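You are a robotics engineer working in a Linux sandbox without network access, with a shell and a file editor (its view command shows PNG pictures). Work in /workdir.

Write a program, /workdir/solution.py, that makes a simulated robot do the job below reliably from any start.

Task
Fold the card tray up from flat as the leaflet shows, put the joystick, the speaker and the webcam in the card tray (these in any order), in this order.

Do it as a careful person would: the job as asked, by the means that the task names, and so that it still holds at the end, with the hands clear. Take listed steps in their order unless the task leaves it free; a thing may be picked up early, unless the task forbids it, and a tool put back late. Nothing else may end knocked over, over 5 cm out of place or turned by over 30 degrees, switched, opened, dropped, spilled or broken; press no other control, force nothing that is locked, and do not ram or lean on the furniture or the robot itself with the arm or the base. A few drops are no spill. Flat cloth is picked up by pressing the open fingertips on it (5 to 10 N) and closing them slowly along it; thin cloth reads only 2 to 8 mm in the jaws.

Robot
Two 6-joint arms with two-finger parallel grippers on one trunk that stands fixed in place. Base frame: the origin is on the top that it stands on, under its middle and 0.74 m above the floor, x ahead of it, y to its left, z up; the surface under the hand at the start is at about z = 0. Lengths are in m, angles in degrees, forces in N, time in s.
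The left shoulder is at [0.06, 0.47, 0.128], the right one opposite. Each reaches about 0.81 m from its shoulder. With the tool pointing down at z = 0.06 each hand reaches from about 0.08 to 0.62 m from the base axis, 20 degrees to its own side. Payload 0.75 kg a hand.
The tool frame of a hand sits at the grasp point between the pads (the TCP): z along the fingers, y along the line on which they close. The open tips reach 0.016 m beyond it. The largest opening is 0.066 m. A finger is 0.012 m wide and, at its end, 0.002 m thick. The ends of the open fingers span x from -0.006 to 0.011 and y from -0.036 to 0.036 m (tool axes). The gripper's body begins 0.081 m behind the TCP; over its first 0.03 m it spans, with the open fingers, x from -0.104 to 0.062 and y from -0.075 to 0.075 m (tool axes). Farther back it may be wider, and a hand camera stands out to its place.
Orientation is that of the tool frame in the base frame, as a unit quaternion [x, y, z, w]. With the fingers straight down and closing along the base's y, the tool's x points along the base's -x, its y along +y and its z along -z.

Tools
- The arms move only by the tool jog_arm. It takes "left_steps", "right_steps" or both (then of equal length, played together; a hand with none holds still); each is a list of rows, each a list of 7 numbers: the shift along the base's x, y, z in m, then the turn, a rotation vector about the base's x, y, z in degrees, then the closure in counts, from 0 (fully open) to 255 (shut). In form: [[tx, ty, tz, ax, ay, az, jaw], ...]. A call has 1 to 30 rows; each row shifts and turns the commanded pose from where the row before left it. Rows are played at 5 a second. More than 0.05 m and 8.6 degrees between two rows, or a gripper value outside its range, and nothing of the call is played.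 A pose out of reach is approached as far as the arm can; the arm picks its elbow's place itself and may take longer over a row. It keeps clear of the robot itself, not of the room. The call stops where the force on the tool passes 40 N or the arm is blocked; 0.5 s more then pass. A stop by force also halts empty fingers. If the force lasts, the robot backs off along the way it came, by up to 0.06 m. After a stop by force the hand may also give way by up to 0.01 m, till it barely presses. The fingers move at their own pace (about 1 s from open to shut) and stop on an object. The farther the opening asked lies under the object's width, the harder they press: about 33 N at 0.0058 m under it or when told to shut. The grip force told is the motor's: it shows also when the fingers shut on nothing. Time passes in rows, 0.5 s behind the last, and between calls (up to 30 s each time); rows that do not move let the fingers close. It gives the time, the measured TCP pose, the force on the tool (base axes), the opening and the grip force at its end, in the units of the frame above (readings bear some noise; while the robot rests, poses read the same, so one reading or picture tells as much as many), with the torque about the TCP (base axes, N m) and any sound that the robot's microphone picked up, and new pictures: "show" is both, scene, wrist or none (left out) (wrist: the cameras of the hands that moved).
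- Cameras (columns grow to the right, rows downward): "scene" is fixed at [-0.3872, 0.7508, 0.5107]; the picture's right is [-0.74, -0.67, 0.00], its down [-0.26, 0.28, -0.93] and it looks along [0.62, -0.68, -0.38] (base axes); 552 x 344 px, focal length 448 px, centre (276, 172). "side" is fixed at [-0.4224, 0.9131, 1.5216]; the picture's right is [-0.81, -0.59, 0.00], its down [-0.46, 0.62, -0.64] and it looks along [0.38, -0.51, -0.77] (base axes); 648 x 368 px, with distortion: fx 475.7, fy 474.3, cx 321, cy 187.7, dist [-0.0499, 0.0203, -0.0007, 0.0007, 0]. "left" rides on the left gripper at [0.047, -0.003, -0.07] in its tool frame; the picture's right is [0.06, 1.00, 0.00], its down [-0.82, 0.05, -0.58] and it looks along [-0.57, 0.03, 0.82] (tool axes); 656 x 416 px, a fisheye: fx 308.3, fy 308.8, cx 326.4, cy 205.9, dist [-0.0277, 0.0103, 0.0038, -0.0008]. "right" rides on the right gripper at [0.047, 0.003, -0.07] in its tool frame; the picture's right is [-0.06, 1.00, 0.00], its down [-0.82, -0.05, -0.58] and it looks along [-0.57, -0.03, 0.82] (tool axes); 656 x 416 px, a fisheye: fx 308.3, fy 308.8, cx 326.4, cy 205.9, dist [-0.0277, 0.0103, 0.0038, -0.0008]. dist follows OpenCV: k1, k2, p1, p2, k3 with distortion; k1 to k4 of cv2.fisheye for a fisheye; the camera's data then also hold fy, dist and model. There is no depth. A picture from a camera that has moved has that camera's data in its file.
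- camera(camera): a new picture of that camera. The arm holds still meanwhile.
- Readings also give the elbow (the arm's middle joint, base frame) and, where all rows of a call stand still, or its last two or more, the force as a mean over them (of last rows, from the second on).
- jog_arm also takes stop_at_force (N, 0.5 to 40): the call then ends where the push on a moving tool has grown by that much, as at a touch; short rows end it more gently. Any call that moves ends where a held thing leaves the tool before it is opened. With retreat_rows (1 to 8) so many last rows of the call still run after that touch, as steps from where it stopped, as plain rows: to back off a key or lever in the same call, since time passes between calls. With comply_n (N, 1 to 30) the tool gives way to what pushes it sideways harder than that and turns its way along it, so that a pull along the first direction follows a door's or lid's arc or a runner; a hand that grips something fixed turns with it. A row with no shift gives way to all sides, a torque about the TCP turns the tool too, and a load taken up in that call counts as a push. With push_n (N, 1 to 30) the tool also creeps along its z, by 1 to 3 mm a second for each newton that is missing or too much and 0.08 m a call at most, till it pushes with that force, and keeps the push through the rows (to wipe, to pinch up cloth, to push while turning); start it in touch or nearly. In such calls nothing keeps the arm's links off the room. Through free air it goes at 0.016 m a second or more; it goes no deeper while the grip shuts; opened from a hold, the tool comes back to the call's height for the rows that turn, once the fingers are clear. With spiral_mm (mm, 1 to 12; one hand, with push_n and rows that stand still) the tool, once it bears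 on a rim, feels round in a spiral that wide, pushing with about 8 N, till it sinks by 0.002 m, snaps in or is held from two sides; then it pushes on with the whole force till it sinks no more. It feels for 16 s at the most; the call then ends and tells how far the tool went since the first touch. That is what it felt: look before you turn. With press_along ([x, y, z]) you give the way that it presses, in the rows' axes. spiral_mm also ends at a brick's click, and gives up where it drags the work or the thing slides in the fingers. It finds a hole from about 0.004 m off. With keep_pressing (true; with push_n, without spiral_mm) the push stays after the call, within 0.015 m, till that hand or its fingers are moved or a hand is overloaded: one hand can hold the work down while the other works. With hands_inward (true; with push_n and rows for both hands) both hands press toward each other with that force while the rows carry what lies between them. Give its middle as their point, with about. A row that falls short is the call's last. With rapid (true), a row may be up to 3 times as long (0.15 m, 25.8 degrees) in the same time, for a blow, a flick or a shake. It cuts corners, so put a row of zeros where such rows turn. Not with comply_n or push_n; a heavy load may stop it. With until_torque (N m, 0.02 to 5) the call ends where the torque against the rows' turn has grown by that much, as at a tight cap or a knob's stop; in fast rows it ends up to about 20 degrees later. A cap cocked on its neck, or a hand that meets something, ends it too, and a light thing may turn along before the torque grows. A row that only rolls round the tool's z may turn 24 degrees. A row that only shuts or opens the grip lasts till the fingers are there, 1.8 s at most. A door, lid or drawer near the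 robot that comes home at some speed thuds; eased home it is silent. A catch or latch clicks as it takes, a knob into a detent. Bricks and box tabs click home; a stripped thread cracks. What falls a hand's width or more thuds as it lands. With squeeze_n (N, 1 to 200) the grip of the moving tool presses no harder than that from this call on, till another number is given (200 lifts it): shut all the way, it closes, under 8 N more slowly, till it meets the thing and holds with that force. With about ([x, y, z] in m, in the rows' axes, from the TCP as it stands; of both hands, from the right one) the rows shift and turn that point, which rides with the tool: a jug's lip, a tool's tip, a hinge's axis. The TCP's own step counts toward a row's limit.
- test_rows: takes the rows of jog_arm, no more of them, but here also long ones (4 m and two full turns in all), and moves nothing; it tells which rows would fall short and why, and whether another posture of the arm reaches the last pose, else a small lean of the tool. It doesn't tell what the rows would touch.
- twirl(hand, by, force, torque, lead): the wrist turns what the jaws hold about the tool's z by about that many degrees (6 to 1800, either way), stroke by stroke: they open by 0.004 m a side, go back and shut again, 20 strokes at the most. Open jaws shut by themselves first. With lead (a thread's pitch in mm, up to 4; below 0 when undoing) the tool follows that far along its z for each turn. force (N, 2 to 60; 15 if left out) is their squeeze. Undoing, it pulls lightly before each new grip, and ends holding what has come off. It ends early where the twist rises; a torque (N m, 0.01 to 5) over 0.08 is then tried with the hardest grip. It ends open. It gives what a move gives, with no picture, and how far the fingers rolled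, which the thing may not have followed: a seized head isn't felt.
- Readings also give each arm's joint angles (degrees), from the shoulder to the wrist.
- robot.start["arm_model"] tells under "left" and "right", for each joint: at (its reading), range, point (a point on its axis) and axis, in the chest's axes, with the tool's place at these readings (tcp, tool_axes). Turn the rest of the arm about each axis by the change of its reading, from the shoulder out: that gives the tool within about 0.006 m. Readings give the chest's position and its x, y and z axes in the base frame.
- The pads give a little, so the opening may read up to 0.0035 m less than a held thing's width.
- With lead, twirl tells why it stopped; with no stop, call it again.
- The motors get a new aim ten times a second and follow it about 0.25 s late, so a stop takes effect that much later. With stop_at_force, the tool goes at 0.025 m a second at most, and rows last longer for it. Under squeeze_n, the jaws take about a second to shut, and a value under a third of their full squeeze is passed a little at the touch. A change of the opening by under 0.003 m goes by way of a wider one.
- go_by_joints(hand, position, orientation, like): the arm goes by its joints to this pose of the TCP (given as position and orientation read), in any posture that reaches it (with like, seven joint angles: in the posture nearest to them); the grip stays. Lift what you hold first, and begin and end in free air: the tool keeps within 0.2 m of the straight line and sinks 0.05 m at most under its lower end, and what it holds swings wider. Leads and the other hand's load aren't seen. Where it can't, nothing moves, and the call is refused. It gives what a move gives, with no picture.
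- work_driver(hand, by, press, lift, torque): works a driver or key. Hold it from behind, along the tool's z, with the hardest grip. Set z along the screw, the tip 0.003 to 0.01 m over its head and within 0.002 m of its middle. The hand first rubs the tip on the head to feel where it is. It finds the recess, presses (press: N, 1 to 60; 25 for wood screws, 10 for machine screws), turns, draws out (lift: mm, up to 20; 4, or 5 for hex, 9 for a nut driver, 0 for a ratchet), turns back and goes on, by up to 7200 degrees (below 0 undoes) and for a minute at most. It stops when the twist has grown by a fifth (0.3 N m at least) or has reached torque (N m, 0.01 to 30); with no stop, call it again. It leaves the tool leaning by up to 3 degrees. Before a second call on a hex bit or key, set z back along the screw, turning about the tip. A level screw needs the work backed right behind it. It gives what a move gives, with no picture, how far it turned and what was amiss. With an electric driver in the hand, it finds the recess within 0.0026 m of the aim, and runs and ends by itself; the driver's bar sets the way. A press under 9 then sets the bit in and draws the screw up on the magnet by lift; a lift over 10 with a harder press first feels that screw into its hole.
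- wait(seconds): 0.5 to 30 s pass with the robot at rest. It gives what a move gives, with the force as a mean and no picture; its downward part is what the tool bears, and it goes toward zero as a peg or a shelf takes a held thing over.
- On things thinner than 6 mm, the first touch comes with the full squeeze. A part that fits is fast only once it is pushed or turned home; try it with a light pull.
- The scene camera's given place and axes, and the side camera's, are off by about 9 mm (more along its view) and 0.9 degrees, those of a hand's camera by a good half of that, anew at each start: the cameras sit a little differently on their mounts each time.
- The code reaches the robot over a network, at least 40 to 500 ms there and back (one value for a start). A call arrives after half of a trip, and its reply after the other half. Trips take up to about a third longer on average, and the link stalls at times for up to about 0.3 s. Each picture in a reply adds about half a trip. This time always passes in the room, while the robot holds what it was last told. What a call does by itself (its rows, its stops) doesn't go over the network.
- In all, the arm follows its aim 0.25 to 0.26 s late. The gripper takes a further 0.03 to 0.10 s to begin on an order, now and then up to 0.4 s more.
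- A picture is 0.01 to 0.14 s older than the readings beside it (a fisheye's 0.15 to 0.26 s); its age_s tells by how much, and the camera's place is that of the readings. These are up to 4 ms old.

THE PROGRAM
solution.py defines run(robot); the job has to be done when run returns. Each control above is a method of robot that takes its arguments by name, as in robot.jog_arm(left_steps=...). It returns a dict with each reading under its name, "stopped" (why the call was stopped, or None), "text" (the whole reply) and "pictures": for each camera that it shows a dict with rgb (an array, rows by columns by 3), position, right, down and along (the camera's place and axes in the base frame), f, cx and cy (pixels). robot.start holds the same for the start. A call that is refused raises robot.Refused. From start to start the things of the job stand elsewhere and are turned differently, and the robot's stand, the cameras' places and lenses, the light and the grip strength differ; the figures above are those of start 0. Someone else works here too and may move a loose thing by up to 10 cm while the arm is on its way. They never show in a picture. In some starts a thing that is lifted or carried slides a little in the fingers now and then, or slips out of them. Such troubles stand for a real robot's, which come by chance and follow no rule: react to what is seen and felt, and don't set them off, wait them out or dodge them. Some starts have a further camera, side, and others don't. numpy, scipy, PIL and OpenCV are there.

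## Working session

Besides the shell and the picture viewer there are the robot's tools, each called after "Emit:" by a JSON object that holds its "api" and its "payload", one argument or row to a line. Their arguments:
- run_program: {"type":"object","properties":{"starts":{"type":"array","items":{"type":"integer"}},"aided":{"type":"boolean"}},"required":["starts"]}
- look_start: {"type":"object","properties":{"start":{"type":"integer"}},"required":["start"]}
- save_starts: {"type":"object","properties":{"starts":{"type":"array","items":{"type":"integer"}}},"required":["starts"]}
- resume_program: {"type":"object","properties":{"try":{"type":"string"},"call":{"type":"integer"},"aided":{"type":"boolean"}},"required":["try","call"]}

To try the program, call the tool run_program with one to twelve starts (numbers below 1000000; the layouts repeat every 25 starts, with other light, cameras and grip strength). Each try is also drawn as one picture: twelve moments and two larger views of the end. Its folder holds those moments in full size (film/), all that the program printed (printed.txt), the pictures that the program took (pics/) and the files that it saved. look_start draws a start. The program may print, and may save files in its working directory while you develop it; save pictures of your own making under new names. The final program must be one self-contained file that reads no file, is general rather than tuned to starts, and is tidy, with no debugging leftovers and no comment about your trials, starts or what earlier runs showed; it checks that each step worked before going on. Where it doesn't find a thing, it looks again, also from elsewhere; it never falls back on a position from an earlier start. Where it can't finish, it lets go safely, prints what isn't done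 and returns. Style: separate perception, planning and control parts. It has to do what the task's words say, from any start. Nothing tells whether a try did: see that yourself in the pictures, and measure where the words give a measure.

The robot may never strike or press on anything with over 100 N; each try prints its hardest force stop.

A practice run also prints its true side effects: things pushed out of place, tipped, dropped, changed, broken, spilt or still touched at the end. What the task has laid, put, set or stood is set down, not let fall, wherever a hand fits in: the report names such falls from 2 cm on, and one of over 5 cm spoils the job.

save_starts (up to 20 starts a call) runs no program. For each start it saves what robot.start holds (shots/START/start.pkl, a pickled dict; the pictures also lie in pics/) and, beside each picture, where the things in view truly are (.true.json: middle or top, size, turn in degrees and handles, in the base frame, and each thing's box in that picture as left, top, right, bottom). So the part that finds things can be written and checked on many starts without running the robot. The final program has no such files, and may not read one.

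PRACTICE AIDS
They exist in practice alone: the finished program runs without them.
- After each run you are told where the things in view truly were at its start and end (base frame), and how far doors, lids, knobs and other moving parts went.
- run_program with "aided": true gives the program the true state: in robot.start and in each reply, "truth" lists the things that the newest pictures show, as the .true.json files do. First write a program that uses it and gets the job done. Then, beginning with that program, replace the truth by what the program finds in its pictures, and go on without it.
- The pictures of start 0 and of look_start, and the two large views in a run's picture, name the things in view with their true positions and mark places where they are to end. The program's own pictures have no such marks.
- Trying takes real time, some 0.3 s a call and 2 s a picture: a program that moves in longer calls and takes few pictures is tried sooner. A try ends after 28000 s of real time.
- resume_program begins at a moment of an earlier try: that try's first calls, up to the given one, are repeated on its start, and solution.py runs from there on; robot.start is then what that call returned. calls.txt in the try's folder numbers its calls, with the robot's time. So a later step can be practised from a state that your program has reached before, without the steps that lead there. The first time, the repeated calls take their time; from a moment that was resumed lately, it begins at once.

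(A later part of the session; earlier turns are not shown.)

```bash
cd /workdir && ls && cat b.sh && wc -l src/* dev/y1.py dev/y5.py dev/y2.py dev/h.py && cat dev/y1.py dev/y5.py dev/y2.py
```

```text
__pycache__
b.sh
dev
pics
runs
shots
solution.py
src
start0
tmp
#!/bin/bash
cd /workdir; touch src/d2_read.py; cat src/a_base.py src/b_card.py src/b2_arm.py src/c_picture.py src/d_fit.py src/d2_read.py src/d3_scene.py src/f_plan.py src/e_rig.py src/g_job.py dev/h.py "$@" > solution.py; python3 -m py_compile solution.py; date
    86 src/a_base.py
    70 src/b2_arm.py
    78 src/b_card.py
    79 src/c_picture.py
   114 src/d2_read.py
   122 src/d3_scene.py
   277 src/d_fit.py
   223 src/e_rig.py
   550 src/f_plan.py
   432 src/g_job.py
    22 dev/y1.py
    15 dev/y5.py
     6 dev/y2.py
    50 dev/h.py
  2124 total
def estate(card): return '(%.0f %.0f y%.0f) '%tuple(card.place*[1e3,1e3,57.3])+' '.join('%s=%.0f'%(SHORT[k],card.angle(k)) for k in CREASES if abs(card.angle(k))>2.5)
def mismatch(card): return ' '.join('!%s%.0f'%(SHORT[k],card.angle(k)) for k in CREASES if tname(k) in FRESH and abs(card.angle(k)-tangle(k))>7)
_cal=calibrate
def calibrate(arms,sightings,place):
    r=_cal(arms,sightings,place); print('misfit %.2f'%r[2],len(sightings)); return r
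def logged(name):
    f=getattr(Folder,name)
    def g(s,*a,**k):
        if name!='inspect': print('%.0f'%s.rig.reply['time'],name,*[x*[1e3,1e3,57.3] if isinstance(x,np.ndarray) else x for x in a],'call',NCALL[0],'v%d'%(NPIC[0]+1))
        r=f(s,*a,**k)
        if name=='inspect': print('    ->',s.card.place*[1e3,1e3,57.3],tstate() if TRUTH else estate(s.card),mismatch(s.card))
        return r
    setattr(Folder,name,g)
for n in 'inspect slide raise_wall fold_wall fold_ears raise_flap stand_flap crease_flap tuck_flap seat_flap'.split(): logged(n)
NCALL=[0]; _t2=Rig.take
def t2(s,r): NCALL[0]+=1; return _t2(s,r)
Rig.take=t2
_go=Folder.go
def go(s,hand,steps,**how):
    _go(s,hand,steps,**how); a=s.rig.arms[hand]; e=pose_error(a.tool,a.aim)
    with open('moves.txt','a') as f: builtins.print(NCALL[0],'%.0f'%s.rig.reply['time'],hand[0],len(steps),'e',(e[:3]*1e3).round(),'F',a.wrench[:3].round(),'w%.1f g%.0f'%(a.width*1e3,a.grip),tstate(),file=f)
Folder.go=go
def pstate(): return ' '.join('%s(%.0f %.0f %.0f y%.0f t%.0f)'%(n[:2],*np.array(t['centre'])*1e3,t['yaw'],t['tilt']) for n in('joystick','speaker','webcam') for t in [TRUTH.get(n)] if t)
_pg=Packer.go
def pg(s,steps,**how):
    _pg(s,steps,**how); a=s.arm; e=pose_error(a.tool,a.aim)
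    with open('moves.txt','a') as f: builtins.print(NCALL[0],'%.0f'%s.rig.reply['time'],'P',len(steps),'v%d'%NPIC[0],(apply(a.tool,TIP)*1e3).round(),'e',(e[:3]*1e3).round(),'F',a.wrench[:3].round(),'w%.1f g%.0f'%(a.width*1e3,a.grip),pstate(),file=f)
Packer.go=pg
_mp=Packer.move_part
def mp(s,parts,spot):
    print('%.0f'%s.rig.reply['time'],'move_part',*['%s%s%.2f'%(n[:2],(p.centre*1e3).round(),p.likeness) for n,p in parts.items()],'to',(spot*1e3).round(),'call',NCALL[0],'v%d'%(NPIC[0]+1)); _mp(s,parts,spot); print('    -> []',pstate())
Packer.move_part=mp

_cg=Packer.choose_grip
def cg(s,*a):
    t=s.rig.reply['time']; g=_cg(s,*a); print('  grip yaw %.0f tilt %.0f'%(np.degrees(g.yaw),g.tilt),a[0].look.name,(a[0].centre*1e3).round()); return g
Packer.choose_grip=cg
LIMIT[0]=1400
Folder.MOST_TRIES=5; Packer.MOST_TRIES=7
_pk=Packer.pack
def pk(s): print("folded %.0f"%s.rig.reply["time"],s.folder.latched); _pk(s); print("packed %.0f"%s.rig.reply["time"])
Packer.pack=pk
run=guarded(run)
```

```bash
cd /workdir && ./b.sh dev/y1.py dev/y5.py dev/y2.py && cat dev/h.py && cat dev/lg.py
```

```text
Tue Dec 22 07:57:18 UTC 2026

import os,pickle,builtins,time,traceback
np.set_printoptions(precision=1,suppress=True,linewidth=200)
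import re
START=int(re.findall(r'start(\d+)',os.getcwd()+' start0')[0])
def print(*a):
    with open('log.txt','a') as f: builtins.print(*a,file=f)
TRUTH={}; FRESH=set(); NPIC=[0]
SHORT={c:''.join(w[0] for w in c.split()) for c in CREASES}
def _note(rep):
    t=rep.get('truth')
    if t:
        if isinstance(t,dict): t=t.get('things',t)
        FRESH.clear()
        for x in t: TRUTH[x['name']]=x; FRESH.add(x['name'])
def tname(c):
    return 'card tray '+(c+' wall' if c in('front','back') or c.endswith(('outer','inner')) else c.replace('top','wall top') if c.endswith('top') else c+' ear')
def tangle(c): return TRUTH.get(tname(c),{}).get('now',0.0)
def tstate():
    c=TRUTH.get('card tray')
    if not c: return ''
    return '(%.0f %.0f %.0f y%.0f t%.0f) '%(*(np.array(c['centre'])*1e3),c['yaw']+90,c['tilt'])+' '.join('%s%s%.0f'%(SHORT[k],'=' if tname(k) in FRESH else '~',tangle(k)) for k in CREASES if abs(tangle(k))>1.6)
_take=Rig.take
LAST=[{'text':''}]
LIMIT=[1150]
class TimeUp(BaseException): pass
def take(s,rep):
    if rep['time']>LIMIT[0]: raise TimeUp()
    for l in rep.get('text','').split('\n'):
        if any(w in l.lower() for w in('sound','click','thud','heard')) or l.startswith('stopped'): print('  >>',l[:90])
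    LAST[0]=rep; _note(rep); return _take(s,rep)
Rig.take=take
_view=Rig.view
def view(s,hand):
    v=_view(s,hand); NPIC[0]+=1
    pickle.dump(dict(pic=s.reply['pictures'][hand],camera=v.camera,hand=hand,joints=v.joints,opening=v.opening,truth=copy.deepcopy(TRUTH),fresh=set(FRESH),time=s.reply['time'],mount=s.arms[hand].mount,offsets=s.arms[hand].offsets),open('v%03d.pkl'%NPIC[0],'wb'))
    return v
Rig.view=view
def say(rig,tag,*hands):
    o='%.0f %s'%(rig.reply['time'],tag)
    for h in hands:
        a=rig.arms[h]; e=pose_error(a.tool,a.aim); o+=' %s e%s F%s w%.0f g%.0f'%(h[0],(e[:3]*1e3).round().astype(int),a.wrench[:3].round().astype(int),a.width*1e3,a.grip)
    extra=[x for x in rig.reply['text'].split('\n') if not x.startswith(('stopped','left_','right_','time','chest','truth','left joints','right joints','stops so')) and 'picture' not in x]
    print(o.replace('[ ','[').replace('  ',' '),tstate(),*[x[:160] for x in extra])
def guarded(f):
    def run(robot):
        _note(robot.start)
        try: f(robot)
        except BaseException: print(' '.join(l.strip().split(', ',1)[1] for l in traceback.format_exc().split('\n') if 'File' in l),traceback.format_exc().split('\n')[-2][:120],[l[:200] for l in LAST[0]['text'].split('\n') if 'reach' in l],tstate())
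    return run
import sys,re,glob
# compact, bounded view of run logs
for d in sorted(glob.glob('/workdir/runs/%s*'%sys.argv[1])):
    out=[]
    for l in open(d+'/log.txt'):
        l=l.rstrip()
        if l.startswith('    ->'):
            l=re.sub(r'^    -> \[[^]]*\]','>',l); l=re.sub(r' t0\)',')',l).replace('~','=')
            if out: out[-1]+=' '+l; continue
        out.append(re.sub(r' call \d+','',l))
    pat=sys.argv[2] if len(sys.argv)>2 else '.'
    print('==',d.split('/')[-1]); last={}
    n=0
    for l in out:
        def keep(m):
            k,v=m.group(1),int(m.group(2))
            if k in last and abs(last[k]-v)<2: return ''
            last[k]=v; return m.group(0)
        l=re.sub(r' ([a-z]{1,2})=(-?\d+)',keep,l)
        if re.search(pat,l) and n<int(sys.argv[3] if len(sys.argv)>3 else 45): print(re.sub(' +',' ',l)[:170]); n+=1
```

Emit:
{"api": "run_program", "payload": {
  "starts": [107,124,119,122]
}}

```text
start 107: the program ran to its end; ended at 745 s after 242 calls; force stops 0; side effects: none; picture: runs/048_start107/film.png
truly, at the start (base frame, m): card tray middle [0.152, 0.112, 0.001], turned -99.0 degrees; joystick middle [0.112, -0.312, 0.02], turned -34.0 degrees; card tray inside top [0.156, 0.112, 0.002], turned -99.0 degrees; speaker middle [0.147, -0.259, 0.014], turned -34.0 degrees; webcam middle [0.185, -0.202, 0.018], turned -34.0 degrees; purple plug middle [0.536, 0.501, 0.007], turned 90.0 degrees; purple plug middle [0.536, 0.559, 0.007], turned 90.0 degrees; yellow plug middle [0.538, 0.617, 0.007], turned 90.0 degrees; yellow plug middle [0.538, 0.675, 0.007], turned 90.0 degrees; purple lead middle [0.648, 0.53, 0.003]; card tray left back ear middle [0.257, 0.22, 0.001], turned to 0.0 degrees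 (shut 90.0, open 0.0); kit parts tray middle [0.145, -0.262, 0.006], turned -34.0 degrees; card tray left inner wall middle [0.178, 0.281, 0.001], turned to 0.0 degrees (shut 90.0, open 0.0); white plug middle [0.536, 0.733, 0.007], turned 90.0 degrees; yellow lead middle [0.648, 0.646, 0.003]; card tray left wall top middle [0.174, 0.256, 0.001], turned to 0.0 degrees (shut 90.0, open 0.0)
truly, at the end (base frame, m): card tray middle [0.158, 0.02, 0.001], turned -90.0 degrees; joystick middle [0.16, -0.034, 0.018], turned -3.0 degrees; card tray inside top [0.162, 0.02, 0.002], turned -90.0 degrees; speaker middle [0.159, 0.019, 0.012], turned -34.0 degrees; webcam middle [0.158, 0.073, 0.016], turned -3.0 degrees; card tray left wall top middle [0.158, 0.114, 0.048], turned to 89.1 degrees (shut 90.0, open 0.0); kit parts tray middle [0.145, -0.262, 0.006], turned -34.0 degrees; card tray left outer wall middle [0.158, 0.116, 0.025], turned to 89.4 degrees (shut 90.0, open 0.0); card tray left inner wall middle [0.158, 0.111, 0.025], turned to 90.0 degrees (shut 90.0, open 0.0); card tray left front ear middle [0.119, 0.114, 0.025], turned to 89.5 degrees (shut 90.0, open 0.0); card tray left back ear middle [0.196, 0.114, 0.024], turned to 89.6 degrees (shut 90.0, open 0.0); card tray right wall top middle [0.158, -0.074, 0.048], turned to 88.8 degrees (shut 90.0, open 0.0); card tray right outer wall middle [0.158, -0.076, 0.025], turned to 89.4 degrees (shut 90.0, open 0.0); card tray right inner wall middle [0.158, -0.071, 0.025], turned to 90.4 degrees (shut 90.0, open 0.0); card tray right front ear middle [0.12, -0.074, 0.025], turned to 89.5 degrees (shut 90.0, open 0.0); card tray right back ear middle [0.196, -0.074, 0.024], turned to 89.6 degrees (shut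 90.0, open 0.0)
truly, parts that move: card tray left back ear turns from 90 (shut) to 0 (open) degrees: 0 at the start, -16.3 to 145.7 on the way, 89.6 at the end; card tray left inner wall turns from 90 (shut) to 0 (open) degrees: 0 at the start, 0 to 106.3 on the way, 90 at the end; card tray left wall top turns from 90 (shut) to 0 (open) degrees: 0 at the start, 0 to 100.2 on the way, 89.1 at the end; card tray left outer wall turns from 90 (shut) to 0 (open) degrees: 0 at the start, -0.2 to 89.7 on the way, 89.4 at the end; card tray left front ear turns from 90 (shut) to 0 (open) degrees: 0 at the start, -16.8 to 143.9 on the way, 89.5 at the end; card tray front wall turns from 90 (shut) to 0 (open) degrees: 0 at the start, 0 to 144.9 on the way, 86.1 at the end; card tray back wall turns from 90 (shut) to 0 (open) degrees: 0 at the start, 0 to 145.1 on the way, 88.5 at the end; card tray right inner wall turns from 90 (shut) to 0 (open) degrees: 0 at the start, -0.1 to 106.8 on the way, 90.4 at the end

start 124: the program ran to its end; ended at 782 s after 252 calls; force stops 0; side effects: none; picture: runs/048_start124/film.png
truly, at the start (base frame, m): card tray middle [0.13, 0.078, 0.001], turned -88.0 degrees; joystick middle [0.274, -0.229, 0.02], turned 109.0 degrees; card tray inside top [0.134, 0.078, 0.002], turned -88.0 degrees; speaker middle [0.213, -0.249, 0.014], turned 109.0 degrees; webcam middle [0.149, -0.271, 0.018], turned 109.0 degrees; card tray right back ear middle [0.222, -0.041, 0.001], turned to 0.0 degrees (shut 90.0, open 0.0); folding leaflet middle [0.365, 0.158, 0.133], turned -84.0 degrees; card tray back wall middle [0.22, 0.081, 0.001], turned to 0.0 degrees (shut 90.0, open 0.0); card tray right outer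 wall middle [0.134, -0.041, 0.001], turned to 0.0 degrees (shut 90.0, open 0.0); card tray right wall top middle [0.135, -0.067, 0.001], turned to 0.0 degrees (shut 90.0, open 0.0); card tray right inner wall middle [0.136, -0.092, 0.001], turned to 0.0 degrees (shut 90.0, open 0.0); card tray left back ear middle [0.214, 0.203, 0.001], turned to 0.0 degrees (shut 90.0, open 0.0); card tray right front ear middle [0.046, -0.047, 0.001], turned to 0.0 degrees (shut 90.0, open 0.0); kit parts tray middle [0.217, -0.248, 0.006], turned 109.0 degrees; card tray front wall middle [0.041, 0.075, 0.001], turned to 0.0 degrees (shut 90.0, open 0.0); card tray left outer wall middle [0.126, 0.198, 0.001], turned to 0.0 degrees (shut 90.0, open 0.0)
truly, at the end (base frame, m): card tray middle [0.154, 0.021, 0.001], turned -89.0 degrees; joystick middle [0.152, 0.068, 0.018], turned 91.0 degrees; card tray inside top [0.158, 0.021, 0.002], turned -89.0 degrees; speaker middle [0.154, -0.033, 0.012], turned 109.0 degrees; webcam middle [0.151, 0.011, 0.016], turned 93.0 degrees; card tray left wall top middle [0.153, 0.114, 0.048], turned to 88.0 degrees (shut 90.0, open 0.0); kit parts tray middle [0.217, -0.248, 0.006], turned 109.0 degrees; card tray left outer wall middle [0.153, 0.117, 0.025], turned to 89.4 degrees (shut 90.0, open 0.0); card tray left inner wall middle [0.153, 0.111, 0.025], turned to 91.1 degrees (shut 90.0, open 0.0); card tray left front ear middle [0.115, 0.114, 0.024], turned to 89.6 degrees (shut 90.0, open 0.0); card tray left back ear middle [0.19, 0.115, 0.024], turned to 89.6 degrees (shut 90.0, open 0.0); card tray right wall top middle [0.156, -0.073, 0.048], turned to 87.8 degrees (shut 90.0, open 0.0); card tray right outer wall middle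 [0.156, -0.076, 0.025], turned to 89.4 degrees (shut 90.0, open 0.0); card tray right inner wall middle [0.156, -0.07, 0.025], turned to 91.3 degrees (shut 90.0, open 0.0); card tray right back ear middle [0.193, -0.073, 0.024], turned to 89.6 degrees (shut 90.0, open 0.0); folding leaflet middle [0.365, 0.158, 0.133], turned -84.0 degrees
truly, parts that move: card tray right back ear turns from 90 (shut) to 0 (open) degrees: 0 at the start, -24.2 to 148.4 on the way, 89.6 at the end; card tray back wall turns from 90 (shut) to 0 (open) degrees: 0 at the start, 0 to 147.6 on the way, 88.8 at the end; card tray right outer wall turns from 90 (shut) to 0 (open) degrees: 0 at the start, -0.2 to 90.6 on the way, 89.4 at the end; card tray right wall top turns from 90 (shut) to 0 (open) degrees: 0 at the start, -0.1 to 97.4 on the way, 87.8 at the end; card tray right inner wall turns from 90 (shut) to 0 (open) degrees: 0 at the start, -0.1 to 110.6 on the way, 91.3 at the end; card tray left back ear turns from 90 (shut) to 0 (open) degrees: 0 at the start, -24.2 to 146.7 on the way, 89.6 at the end; card tray right front ear turns from 90 (shut) to 0 (open) degrees: 0 at the start, -27.7 to 142.6 on the way, 89.6 at the end; card tray front wall turns from 90 (shut) to 0 (open) degrees: 0 at the start, 0 to 149.1 on the way, 88.3 at the end

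start 119: the program ran to its end; ended at 620 s after 219 calls; force stops 0; side effects: none; picture: runs/048_start119/film.png
truly, at the start (base frame, m): card tray middle [0.132, 0.073, 0.001], turned -89.0 degrees; joystick middle [0.251, -0.318, 0.02], turned 61.0 degrees; card tray inside top [0.136, 0.073, 0.002], turned -89.0 degrees; speaker middle [0.195, -0.287, 0.014], turned 61.0 degrees; webcam middle [0.135, -0.255, 0.018], turned 61.0 degrees; purple plug middle [0.536, 0.501, 0.007], turned 90.0 degrees; kit parts tray middle [0.198, -0.289, 0.006], turned 61.0 degrees; purple plug middle [0.536, 0.559, 0.007], turned 90.0 degrees; yellow plug middle [0.538, 0.617, 0.007], turned 90.0 degrees; purple lead middle [0.648, 0.53, 0.003]; white plug middle [0.536, 0.733, 0.007], turned 90.0 degrees; yellow lead middle [0.648, 0.646, 0.003]; wiring chart middle [0.286, 0.82, 0.133], turned 90.0 degrees; card tray left back ear middle [0.219, 0.196, 0.001], turned to 0.0 degrees (shut 90.0, open 0.0); folding leaflet middle [0.407, 0.086, 0.133], turned -80.0 degrees; card tray right inner wall middle [0.134, -0.098, 0.001], turned to 0.0 degrees (shut 90.0, open 0.0)
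truly, at the end (base frame, m): card tray middle [0.155, 0.018, 0.001], turned -89.0 degrees; joystick middle [0.152, 0.07, 0.018], turned 91.0 degrees; card tray inside top [0.159, 0.018, 0.002], turned -89.0 degrees; speaker middle [0.157, -0.035, 0.012], turned 60.0 degrees; webcam middle [0.156, 0.013, 0.016], turned 91.0 degrees; card tray left wall top middle [0.153, 0.112, 0.048], turned to 87.9 degrees (shut 90.0, open 0.0); kit parts tray middle [0.198, -0.289, 0.006], turned 61.0 degrees; card tray left outer wall middle [0.153, 0.114, 0.025], turned to 89.4 degrees (shut 90.0, open 0.0); card tray left inner wall middle [0.154, 0.109, 0.025], turned to 91.2 degrees (shut 90.0, open 0.0); card tray left front ear middle [0.115, 0.111, 0.025], turned to 89.5 degrees (shut 90.0, open 0.0); card tray left back ear middle [0.191, 0.113, 0.024], turned to 89.6 degrees (shut 90.0, open 0.0); card tray right wall top middle [0.157, -0.075, 0.048], turned to 89.9 degrees (shut 90.0, open 0.0); card tray right outer wall middle [0.157, -0.078, 0.025], turned to 89.4 degrees (shut 90.0, open 0.0); card tray right inner wall middle [0.157, -0.073, 0.025], turned to 89.3 degrees (shut 90.0, open 0.0); card tray right front ear middle [0.119, -0.076, 0.025], turned to 89.5 degrees (shut 90.0, open 0.0); card tray right back ear middle [0.194, -0.075, 0.024], turned to 89.6 degrees (shut 90.0, open 0.0)
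truly, parts that move: card tray left back ear turns from 90 (shut) to 0 (open) degrees: 0 at the start, -15.9 to 147.4 on the way, 89.6 at the end; card tray right inner wall turns from 90 (shut) to 0 (open) degrees: 0 at the start, -0.1 to 106.1 on the way, 89.3 at the end; card tray left wall top turns from 90 (shut) to 0 (open) degrees: 0 at the start, 0 to 89.3 on the way, 87.9 at the end; card tray left inner wall turns from 90 (shut) to 0 (open) degrees: 0 at the start, -0.1 to 106.7 on the way, 91.2 at the end; card tray left outer wall turns from 90 (shut) to 0 (open) degrees: 0 at the start, -0.2 to 90.5 on the way, 89.4 at the end; card tray left front ear turns from 90 (shut) to 0 (open) degrees: 0 at the start, -18.5 to 141.6 on the way, 89.5 at the end; card tray back wall turns from 90 (shut) to 0 (open) degrees: 0 at the start, 0 to 145 on the way, 88.4 at the end; card tray right wall top turns from 90 (shut) to 0 (open) degrees: 0 at the start, 0 to 100.2 on the way, 89.9 at the end

start 122: the program ran to its end; ended at 859 s after 282 calls; force stops 1, the hardest at 41 N; side effects: none; picture: runs/048_start122/film.png
truly, at the start (base frame, m): card tray middle [0.149, 0.066, 0.001], turned -90.0 degrees; joystick middle [0.215, -0.236, 0.02], turned -115.0 degrees; card tray inside top [0.153, 0.066, 0.002], turned -90.0 degrees; speaker middle [0.273, -0.263, 0.014], turned -115.0 degrees; webcam middle [0.335, -0.291, 0.018], turned -115.0 degrees; folding leaflet middle [0.367, 0.124, 0.133], turned -88.0 degrees; card tray back wall middle [0.238, 0.066, 0.001], turned to 0.0 degrees (shut 90.0, open 0.0); card tray right back ear middle [0.236, -0.057, 0.001], turned to 0.0 degrees (shut 90.0, open 0.0); card tray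 right outer wall middle [0.148, -0.053, 0.001], turned to 0.0 degrees (shut 90.0, open 0.0); card tray right wall top middle [0.148, -0.079, 0.001], turned to 0.0 degrees (shut 90.0, open 0.0); kit parts tray middle [0.27, -0.261, 0.006], turned -115.0 degrees; card tray right inner wall middle [0.148, -0.105, 0.001], turned to 0.0 degrees (shut 90.0, open 0.0); card tray left back ear middle [0.237, 0.188, 0.001], turned to 0.0 degrees (shut 90.0, open 0.0); card tray left outer wall middle [0.149, 0.186, 0.001], turned to 0.0 degrees (shut 90.0, open 0.0); card tray front wall middle [0.059, 0.066, 0.001], turned to 0.0 degrees (shut 90.0, open 0.0); card tray left wall top middle [0.149, 0.211, 0.001], turned to 0.0 degrees (shut 90.0, open 0.0)
truly, at the end (base frame, m): card tray middle [0.157, 0.017, 0.001], turned -90.0 degrees; joystick middle [0.159, -0.036, 0.018], turned -92.0 degrees; card tray inside top [0.161, 0.017, 0.002], turned -90.0 degrees; speaker middle [0.158, 0.015, 0.012], turned -115.0 degrees; webcam middle [0.159, 0.069, 0.016], turned -92.0 degrees; card tray left wall top middle [0.158, 0.111, 0.048], turned to 88.5 degrees (shut 90.0, open 0.0); card tray left outer wall middle [0.158, 0.113, 0.025], turned to 89.4 degrees (shut 90.0, open 0.0); card tray left inner wall middle [0.158, 0.108, 0.025], turned to 90.7 degrees (shut 90.0, open 0.0); card tray left front ear middle [0.12, 0.111, 0.024], turned to 89.5 degrees (shut 90.0, open 0.0); card tray left back ear middle [0.196, 0.11, 0.024], turned to 89.6 degrees (shut 90.0, open 0.0); card tray right wall top middle [0.157, -0.077, 0.048], turned to 89.6 degrees (shut 90.0, open 0.0); kit parts tray middle [0.27, -0.261, 0.006], turned -115.0 degrees; card tray right outer wall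 middle [0.157, -0.079, 0.025], turned to 89.4 degrees (shut 90.0, open 0.0); card tray right inner wall middle [0.157, -0.074, 0.025], turned to 89.5 degrees (shut 90.0, open 0.0); card tray right back ear middle [0.194, -0.077, 0.024], turned to 89.6 degrees (shut 90.0, open 0.0); folding leaflet middle [0.367, 0.124, 0.133], turned -89.0 degrees
truly, parts that move: card tray back wall turns from 90 (shut) to 0 (open) degrees: 0 at the start, 0 to 146.5 on the way, 88.3 at the end; card tray right back ear turns from 90 (shut) to 0 (open) degrees: 0 at the start, -21 to 148.8 on the way, 89.6 at the end; card tray right outer wall turns from 90 (shut) to 0 (open) degrees: 0 at the start, -0.2 to 90.6 on the way, 89.4 at the end; card tray right wall top turns from 90 (shut) to 0 (open) degrees: 0 at the start, 0 to 100 on the way, 89.6 at the end; card tray right inner wall turns from 90 (shut) to 0 (open) degrees: 0 at the start, 0 to 106.2 on the way, 89.5 at the end; card tray left back ear turns from 90 (shut) to 0 (open) degrees: 0 at the start, -21 to 143.7 on the way, 89.6 at the end; card tray left outer wall turns from 90 (shut) to 0 (open) degrees: 0 at the start, -0.2 to 90.5 on the way, 89.4 at the end; card tray front wall turns from 90 (shut) to 0 (open) degrees: 0 at the start, 0 to 147.1 on the way, 87.3 at the end
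```

```bash
cd /workdir && python3 dev/lg.py 048 . 70 && for d in runs/048*; do cat $d/printed.txt; done
```

```text
== 048_start107
misfit 0.22 10 > (155 112 y-9)
29 raise_wall back 0 v13 > (156 114 y-9)
59 slide [150. 110. 0.] v17 > (143 112 y-7)
69 raise_wall back 1 v19 > (145 111 y-8) b=18
102 fold_wall back 0 v23 > (145 113 y-8) b=85 lb=-3 rb=-3
132 slide [190. 160. -2.] v26 > (190 156 y-2)
149 raise_wall front 0 v28 > (190 156 y-2) f=20
180 fold_wall front 0 v32 > (190 155 y-2) f=85 lf=-5 rf=-5
210 slide [135. 130. 0.] v35 > (136 132 y0) li=3
227 raise_flap right 0 v37 > (135 133 y1) ri=16
252 raise_flap left 0 v40 > (135 134 y1) li=17
276 slide [155. 120. 0.] v43 > (157 116 y0)
294 fold_ears left 0 v45 > (156 115 y0) f=79 b=77 lf=86 lb=85
337 slide [195. 120. 2.] v49 > (196 120 y2) b=85
353 fold_ears right 0 v51 > (196 122 y2) f=76 b=79 rf=85 rb=85
397 stand_flap right 0 v55 > (196 123 y2) ro=43 ri=19
426 crease_flap right 0 v58 > (195 124 y2) ro=40 rt=34 ri=22
454 tuck_flap right 0 v61
 >> heard: click, click > (194 120 y3) f=85 b=85 rf=90 rb=90 ro=88 rt=89 ri=90
512 slide [190. 90. 0.] v65 > (190 90 y0) b=88
529 stand_flap left 0 v67 > (190 89 y0) lf=84 lo=44
556 crease_flap left 0 v70 > (189 85 y1) lo=39 lt=38 li=14
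586 tuck_flap left 0 v73
 >> heard: click, click > (188 85 y1) lf=90 lb=90 lo=89 lt=89 li=90
folded 628 {'right', 'left'}
628 slide [160. 20. 0.] v77 > (161 19 y0)
655 move_part jo[ 113. -313.]0.83 sp[ 148. -260.]0.86 we[ 187. -204.]0.85 to [161. 71.] v81
 grip yaw -30 tilt 0 webcam [ 187. -204.] >
687 move_part jo[ 112. -313.]0.83 sp[ 149. -260.]0.86 to [161. 19.] v85
 grip yaw 0 tilt 0 speaker [ 149. -260.] >
716 move_part jo[ 112. -314.]0.82 to [161. -33.] v89
 grip yaw -30 tilt -15 joystick [ 112. -314.] >
packed 740
== 048_start119
misfit 0.29 10 > (139 73 y-0)
26 raise_wall back 0 v13 > (137 75 y-1) b=15
53 fold_wall back 0 v17 > (137 75 y-1) b=85 lb=-3 rb=-3
80 slide [195. 160. -2.] v20 > (196 159 y-2)
94 raise_wall front 0 v22 > (201 159 y-2) f=18
122 fold_wall front 0 v26 > (200 157 y-2) f=85 lf=-7 rf=-7
149 slide [180. 120. 0.] v29 > (182 117 y1)
164 raise_flap right 0 v31 > (182 120 y1) ri=15
185 raise_flap left 0 v34 > (183 121 y1) li=20
209 fold_ears left 0 v37 > (183 119 y1) f=79 b=78 lf=83 lb=88
250 slide [195. 120. 2.] v41 > (196 117 y3) b=85
266 fold_ears right 0 v43 > (195 118 y3) b=78 lb=86 rf=85 rb=87
305 stand_flap right 0 v47 > (195 119 y3) rb=84 ro=43 ri=19
332 crease_flap right 0 v50 > (194 122 y3) ro=39 rt=37
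358 tuck_flap right 0 v53
 >> heard: click, click > (197 123 y3) f=86 b=86 rf=90 rb=90 ro=89 rt=89 ri=90
412 slide [195. 100. 0.] v57 > (197 100 y-0) b=88
426 stand_flap left 0 v59 > (197 99 y-0) lb=84 lo=40
450 crease_flap left 0 v62 > (197 94 y-0) lo=36 lt=38
479 tuck_flap left 0 v65
 >> heard: click, click > (196 95 y-0) lf=90 lb=90 lo=90 lt=89 li=90
folded 517 {'left', 'right'}
517 slide [160. 20. 0.] v69 > (162 19 y0)
540 move_part jo[ 254. -321.]0.83 sp[ 198. -289.]0.87 we[ 138. -256.]0.73 to [162. 70.] v73
 grip yaw -30 tilt 0 joystick [ 254. -321.] >
567 move_part sp[ 198. -289.]0.87 we[ 138. -256.]0.72 to [162. -34.] v77
 grip yaw 0 tilt 0 speaker [ 198. -289.] >
592 move_part we[ 138. -256.]0.75 to [162. 16.] v81
 grip yaw -30 tilt 0 webcam [ 138. -256.] >
packed 615
== 048_start122
misfit 0.32 10 > (150 66 y0)
29 slide [130. 90. -2.] v13 > (131 89 y0)
38 raise_wall back 0 v15 > (131 87 y-2) b=5
75 raise_wall back 1 v19 > (131 85 y-3) b=21
111 fold_wall back 0 v23 > (131 86 y-3) b=86 lb=-8 rb=-8
146 slide [185. 170. -2.] v26 > (186 170 y-2)
164 raise_wall front 0 v28 > (185 168 y-1) f=21
194 fold_wall front 0 v32 > (185 167 y-1) f=87 lf=-10 rf=-10
223 slide [180. 120. 0.] v35 > (180 123 y0)
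239 raise_flap right 0 v37 > (180 125 y0) ri=16
262 raise_flap left 0 v40 > (181 125 y0)
290 raise_flap left 1 v43 > (182 119 y0)
317 raise_flap left 2 v46 > (184 118 y0) li=22
343 slide [160. 120. 0.] v49 > (161 118 y0)
358 fold_ears left 0 v51
 >> stopped in row 26 (left hand): the force on the tool passed its limit at 41 N (the reading
fold_ears left: stopped in row 26 (left hand): the force on the tool passed its limit at 41 N (the readings are from after the stop); the commanded pose is now the measur
382 slide [145. 110. -4.] v54 > (145 108 y-4) lb=-3
400 fold_ears left 1 v56 > (144 107 y-3) f=80 b=80 lf=86 lb=85
442 slide [135. 70. 12.] v60 > (136 70 y12) b=86
460 fold_ears right 0 v62 > (134 72 y11) b=79 rf=84 rb=88
502 slide [145. 100. 0.] v66 > (147 99 y0) b=87
518 stand_flap right 0 v68 > (147 100 y0) rb=84 ro=44 ri=20
545 crease_flap right 0 v71 > (145 104 y1) ro=35 rt=39
572 tuck_flap right 0 v74
 >> heard: click, click > (147 102 y2) f=86 rf=90 rb=90 ro=89 rt=89 ri=90
629 slide [175. 90. 0.] v78 > (175 90 y0)
647 stand_flap left 0 v80 > (175 89 y0) lf=84 lo=38 li=23
673 crease_flap left 0 v83 > (176 85 y0) lt=39 li=21
704 tuck_flap left 0 v86
 >> heard: click, click > (175 86 y0) lf=90 lb=90 lo=89 lt=89 li=90
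folded 746 {'left', 'right'}
746 slide [160. 20. 0.] v90 > (160 17 y0)
768 move_part jo[ 220. -235.]0.88 sp[ 278. -262.]0.82 we[ 340. -290.]0.82 to [160. 69.] v94
 grip yaw -22 tilt 0 webcam [ 340. -290.] >
799 move_part jo[ 219. -236.]0.87 sp[ 279. -263.]0.80 to [161. 16.] v98
 grip yaw 0 tilt 0 speaker [ 279. -263.] >
829 move_part jo[ 220. -235.]0.88 to [161. -36.] v102
 grip yaw -22 tilt 0 joystick [ 220. -235.] >
packed 854
== 048_start124
misfit 0.32 9 > (136 76 y1)
30 raise_wall back 0 v13 > (135 75 y-1) b=15
62 fold_wall back 0 v17 > (135 74 y-0) b=87 lb=-10 rb=-10
93 slide [180. 170. -2.] v20 > (181 169 y-1)
109 raise_wall front 0 v22 > (179 170 y-1)
130 raise_wall front 1 v26 > (177 170 y-2)
152 raise_wall front 2 v30 > (179 169 y-2) f=17
186 slide [145. 170. -12.] v34 > (146 171 y-12)
202 fold_wall front 0 v36 > (148 170 y-11) f=90 lf=-13 rf=-11
232 slide [150. 120. 0.] v39 > (151 118 y0) f=88
250 raise_flap right 0 v41 > (152 119 y0) ri=15
277 raise_flap left 0 v44 > (152 120 y1) li=18
304 fold_ears left 0 v47 > (151 118 y0) f=83 b=79 lf=83 lb=88
350 slide [150. 80. 10.] v51 > (151 82 y10) b=87 li=20
367 fold_ears right 0 v53 > (151 83 y10) f=81 b=80 rf=85 rb=88
411 slide [150. 110. 0.] v57 > (151 108 y0) b=88
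426 stand_flap right 0 v59 > (151 109 y0) rb=84 ro=44 rt=3
453 crease_flap right 0 v62 > (152 111 y-0) ro=38 rt=37 ri=22
483 tuck_flap right 0 v65
 >> heard: click, click > (152 109 y-0) f=87 rf=90 rb=90 ro=89 rt=89 ri=90
542 slide [175. 90. 0.] v69 > (176 86 y1)
560 stand_flap left 0 v71 > (176 84 y1) lb=84 lo=45 li=18
587 crease_flap left 0 v74 > (174 80 y1) lo=37 lt=40
619 tuck_flap left 0 v77
 >> heard: click, click > (173 83 y1) lf=90 lb=90 lo=90 lt=89 li=90
folded 662 {'left', 'right'}
662 slide [160. 20. 0.] v81 > (160 18 y-0)
689 move_part jo[ 276. -233.]0.85 sp[ 215. -253.]0.85 we[ 150. -273.]0.79 to [160. 70.] v85
 grip yaw 15 tilt 0 joystick [ 276. -233.] >
722 move_part sp[ 215. -251.]0.81 we[ 149. -273.]0.81 to [160. -35.] v89
 grip yaw 0 tilt 0 speaker [ 215. -251.] >
751 move_part we[ 149. -274.]0.80 to [160. 11.] v93
 grip yaw 15 tilt 0 webcam [ 149. -274.] >
packed 778
```

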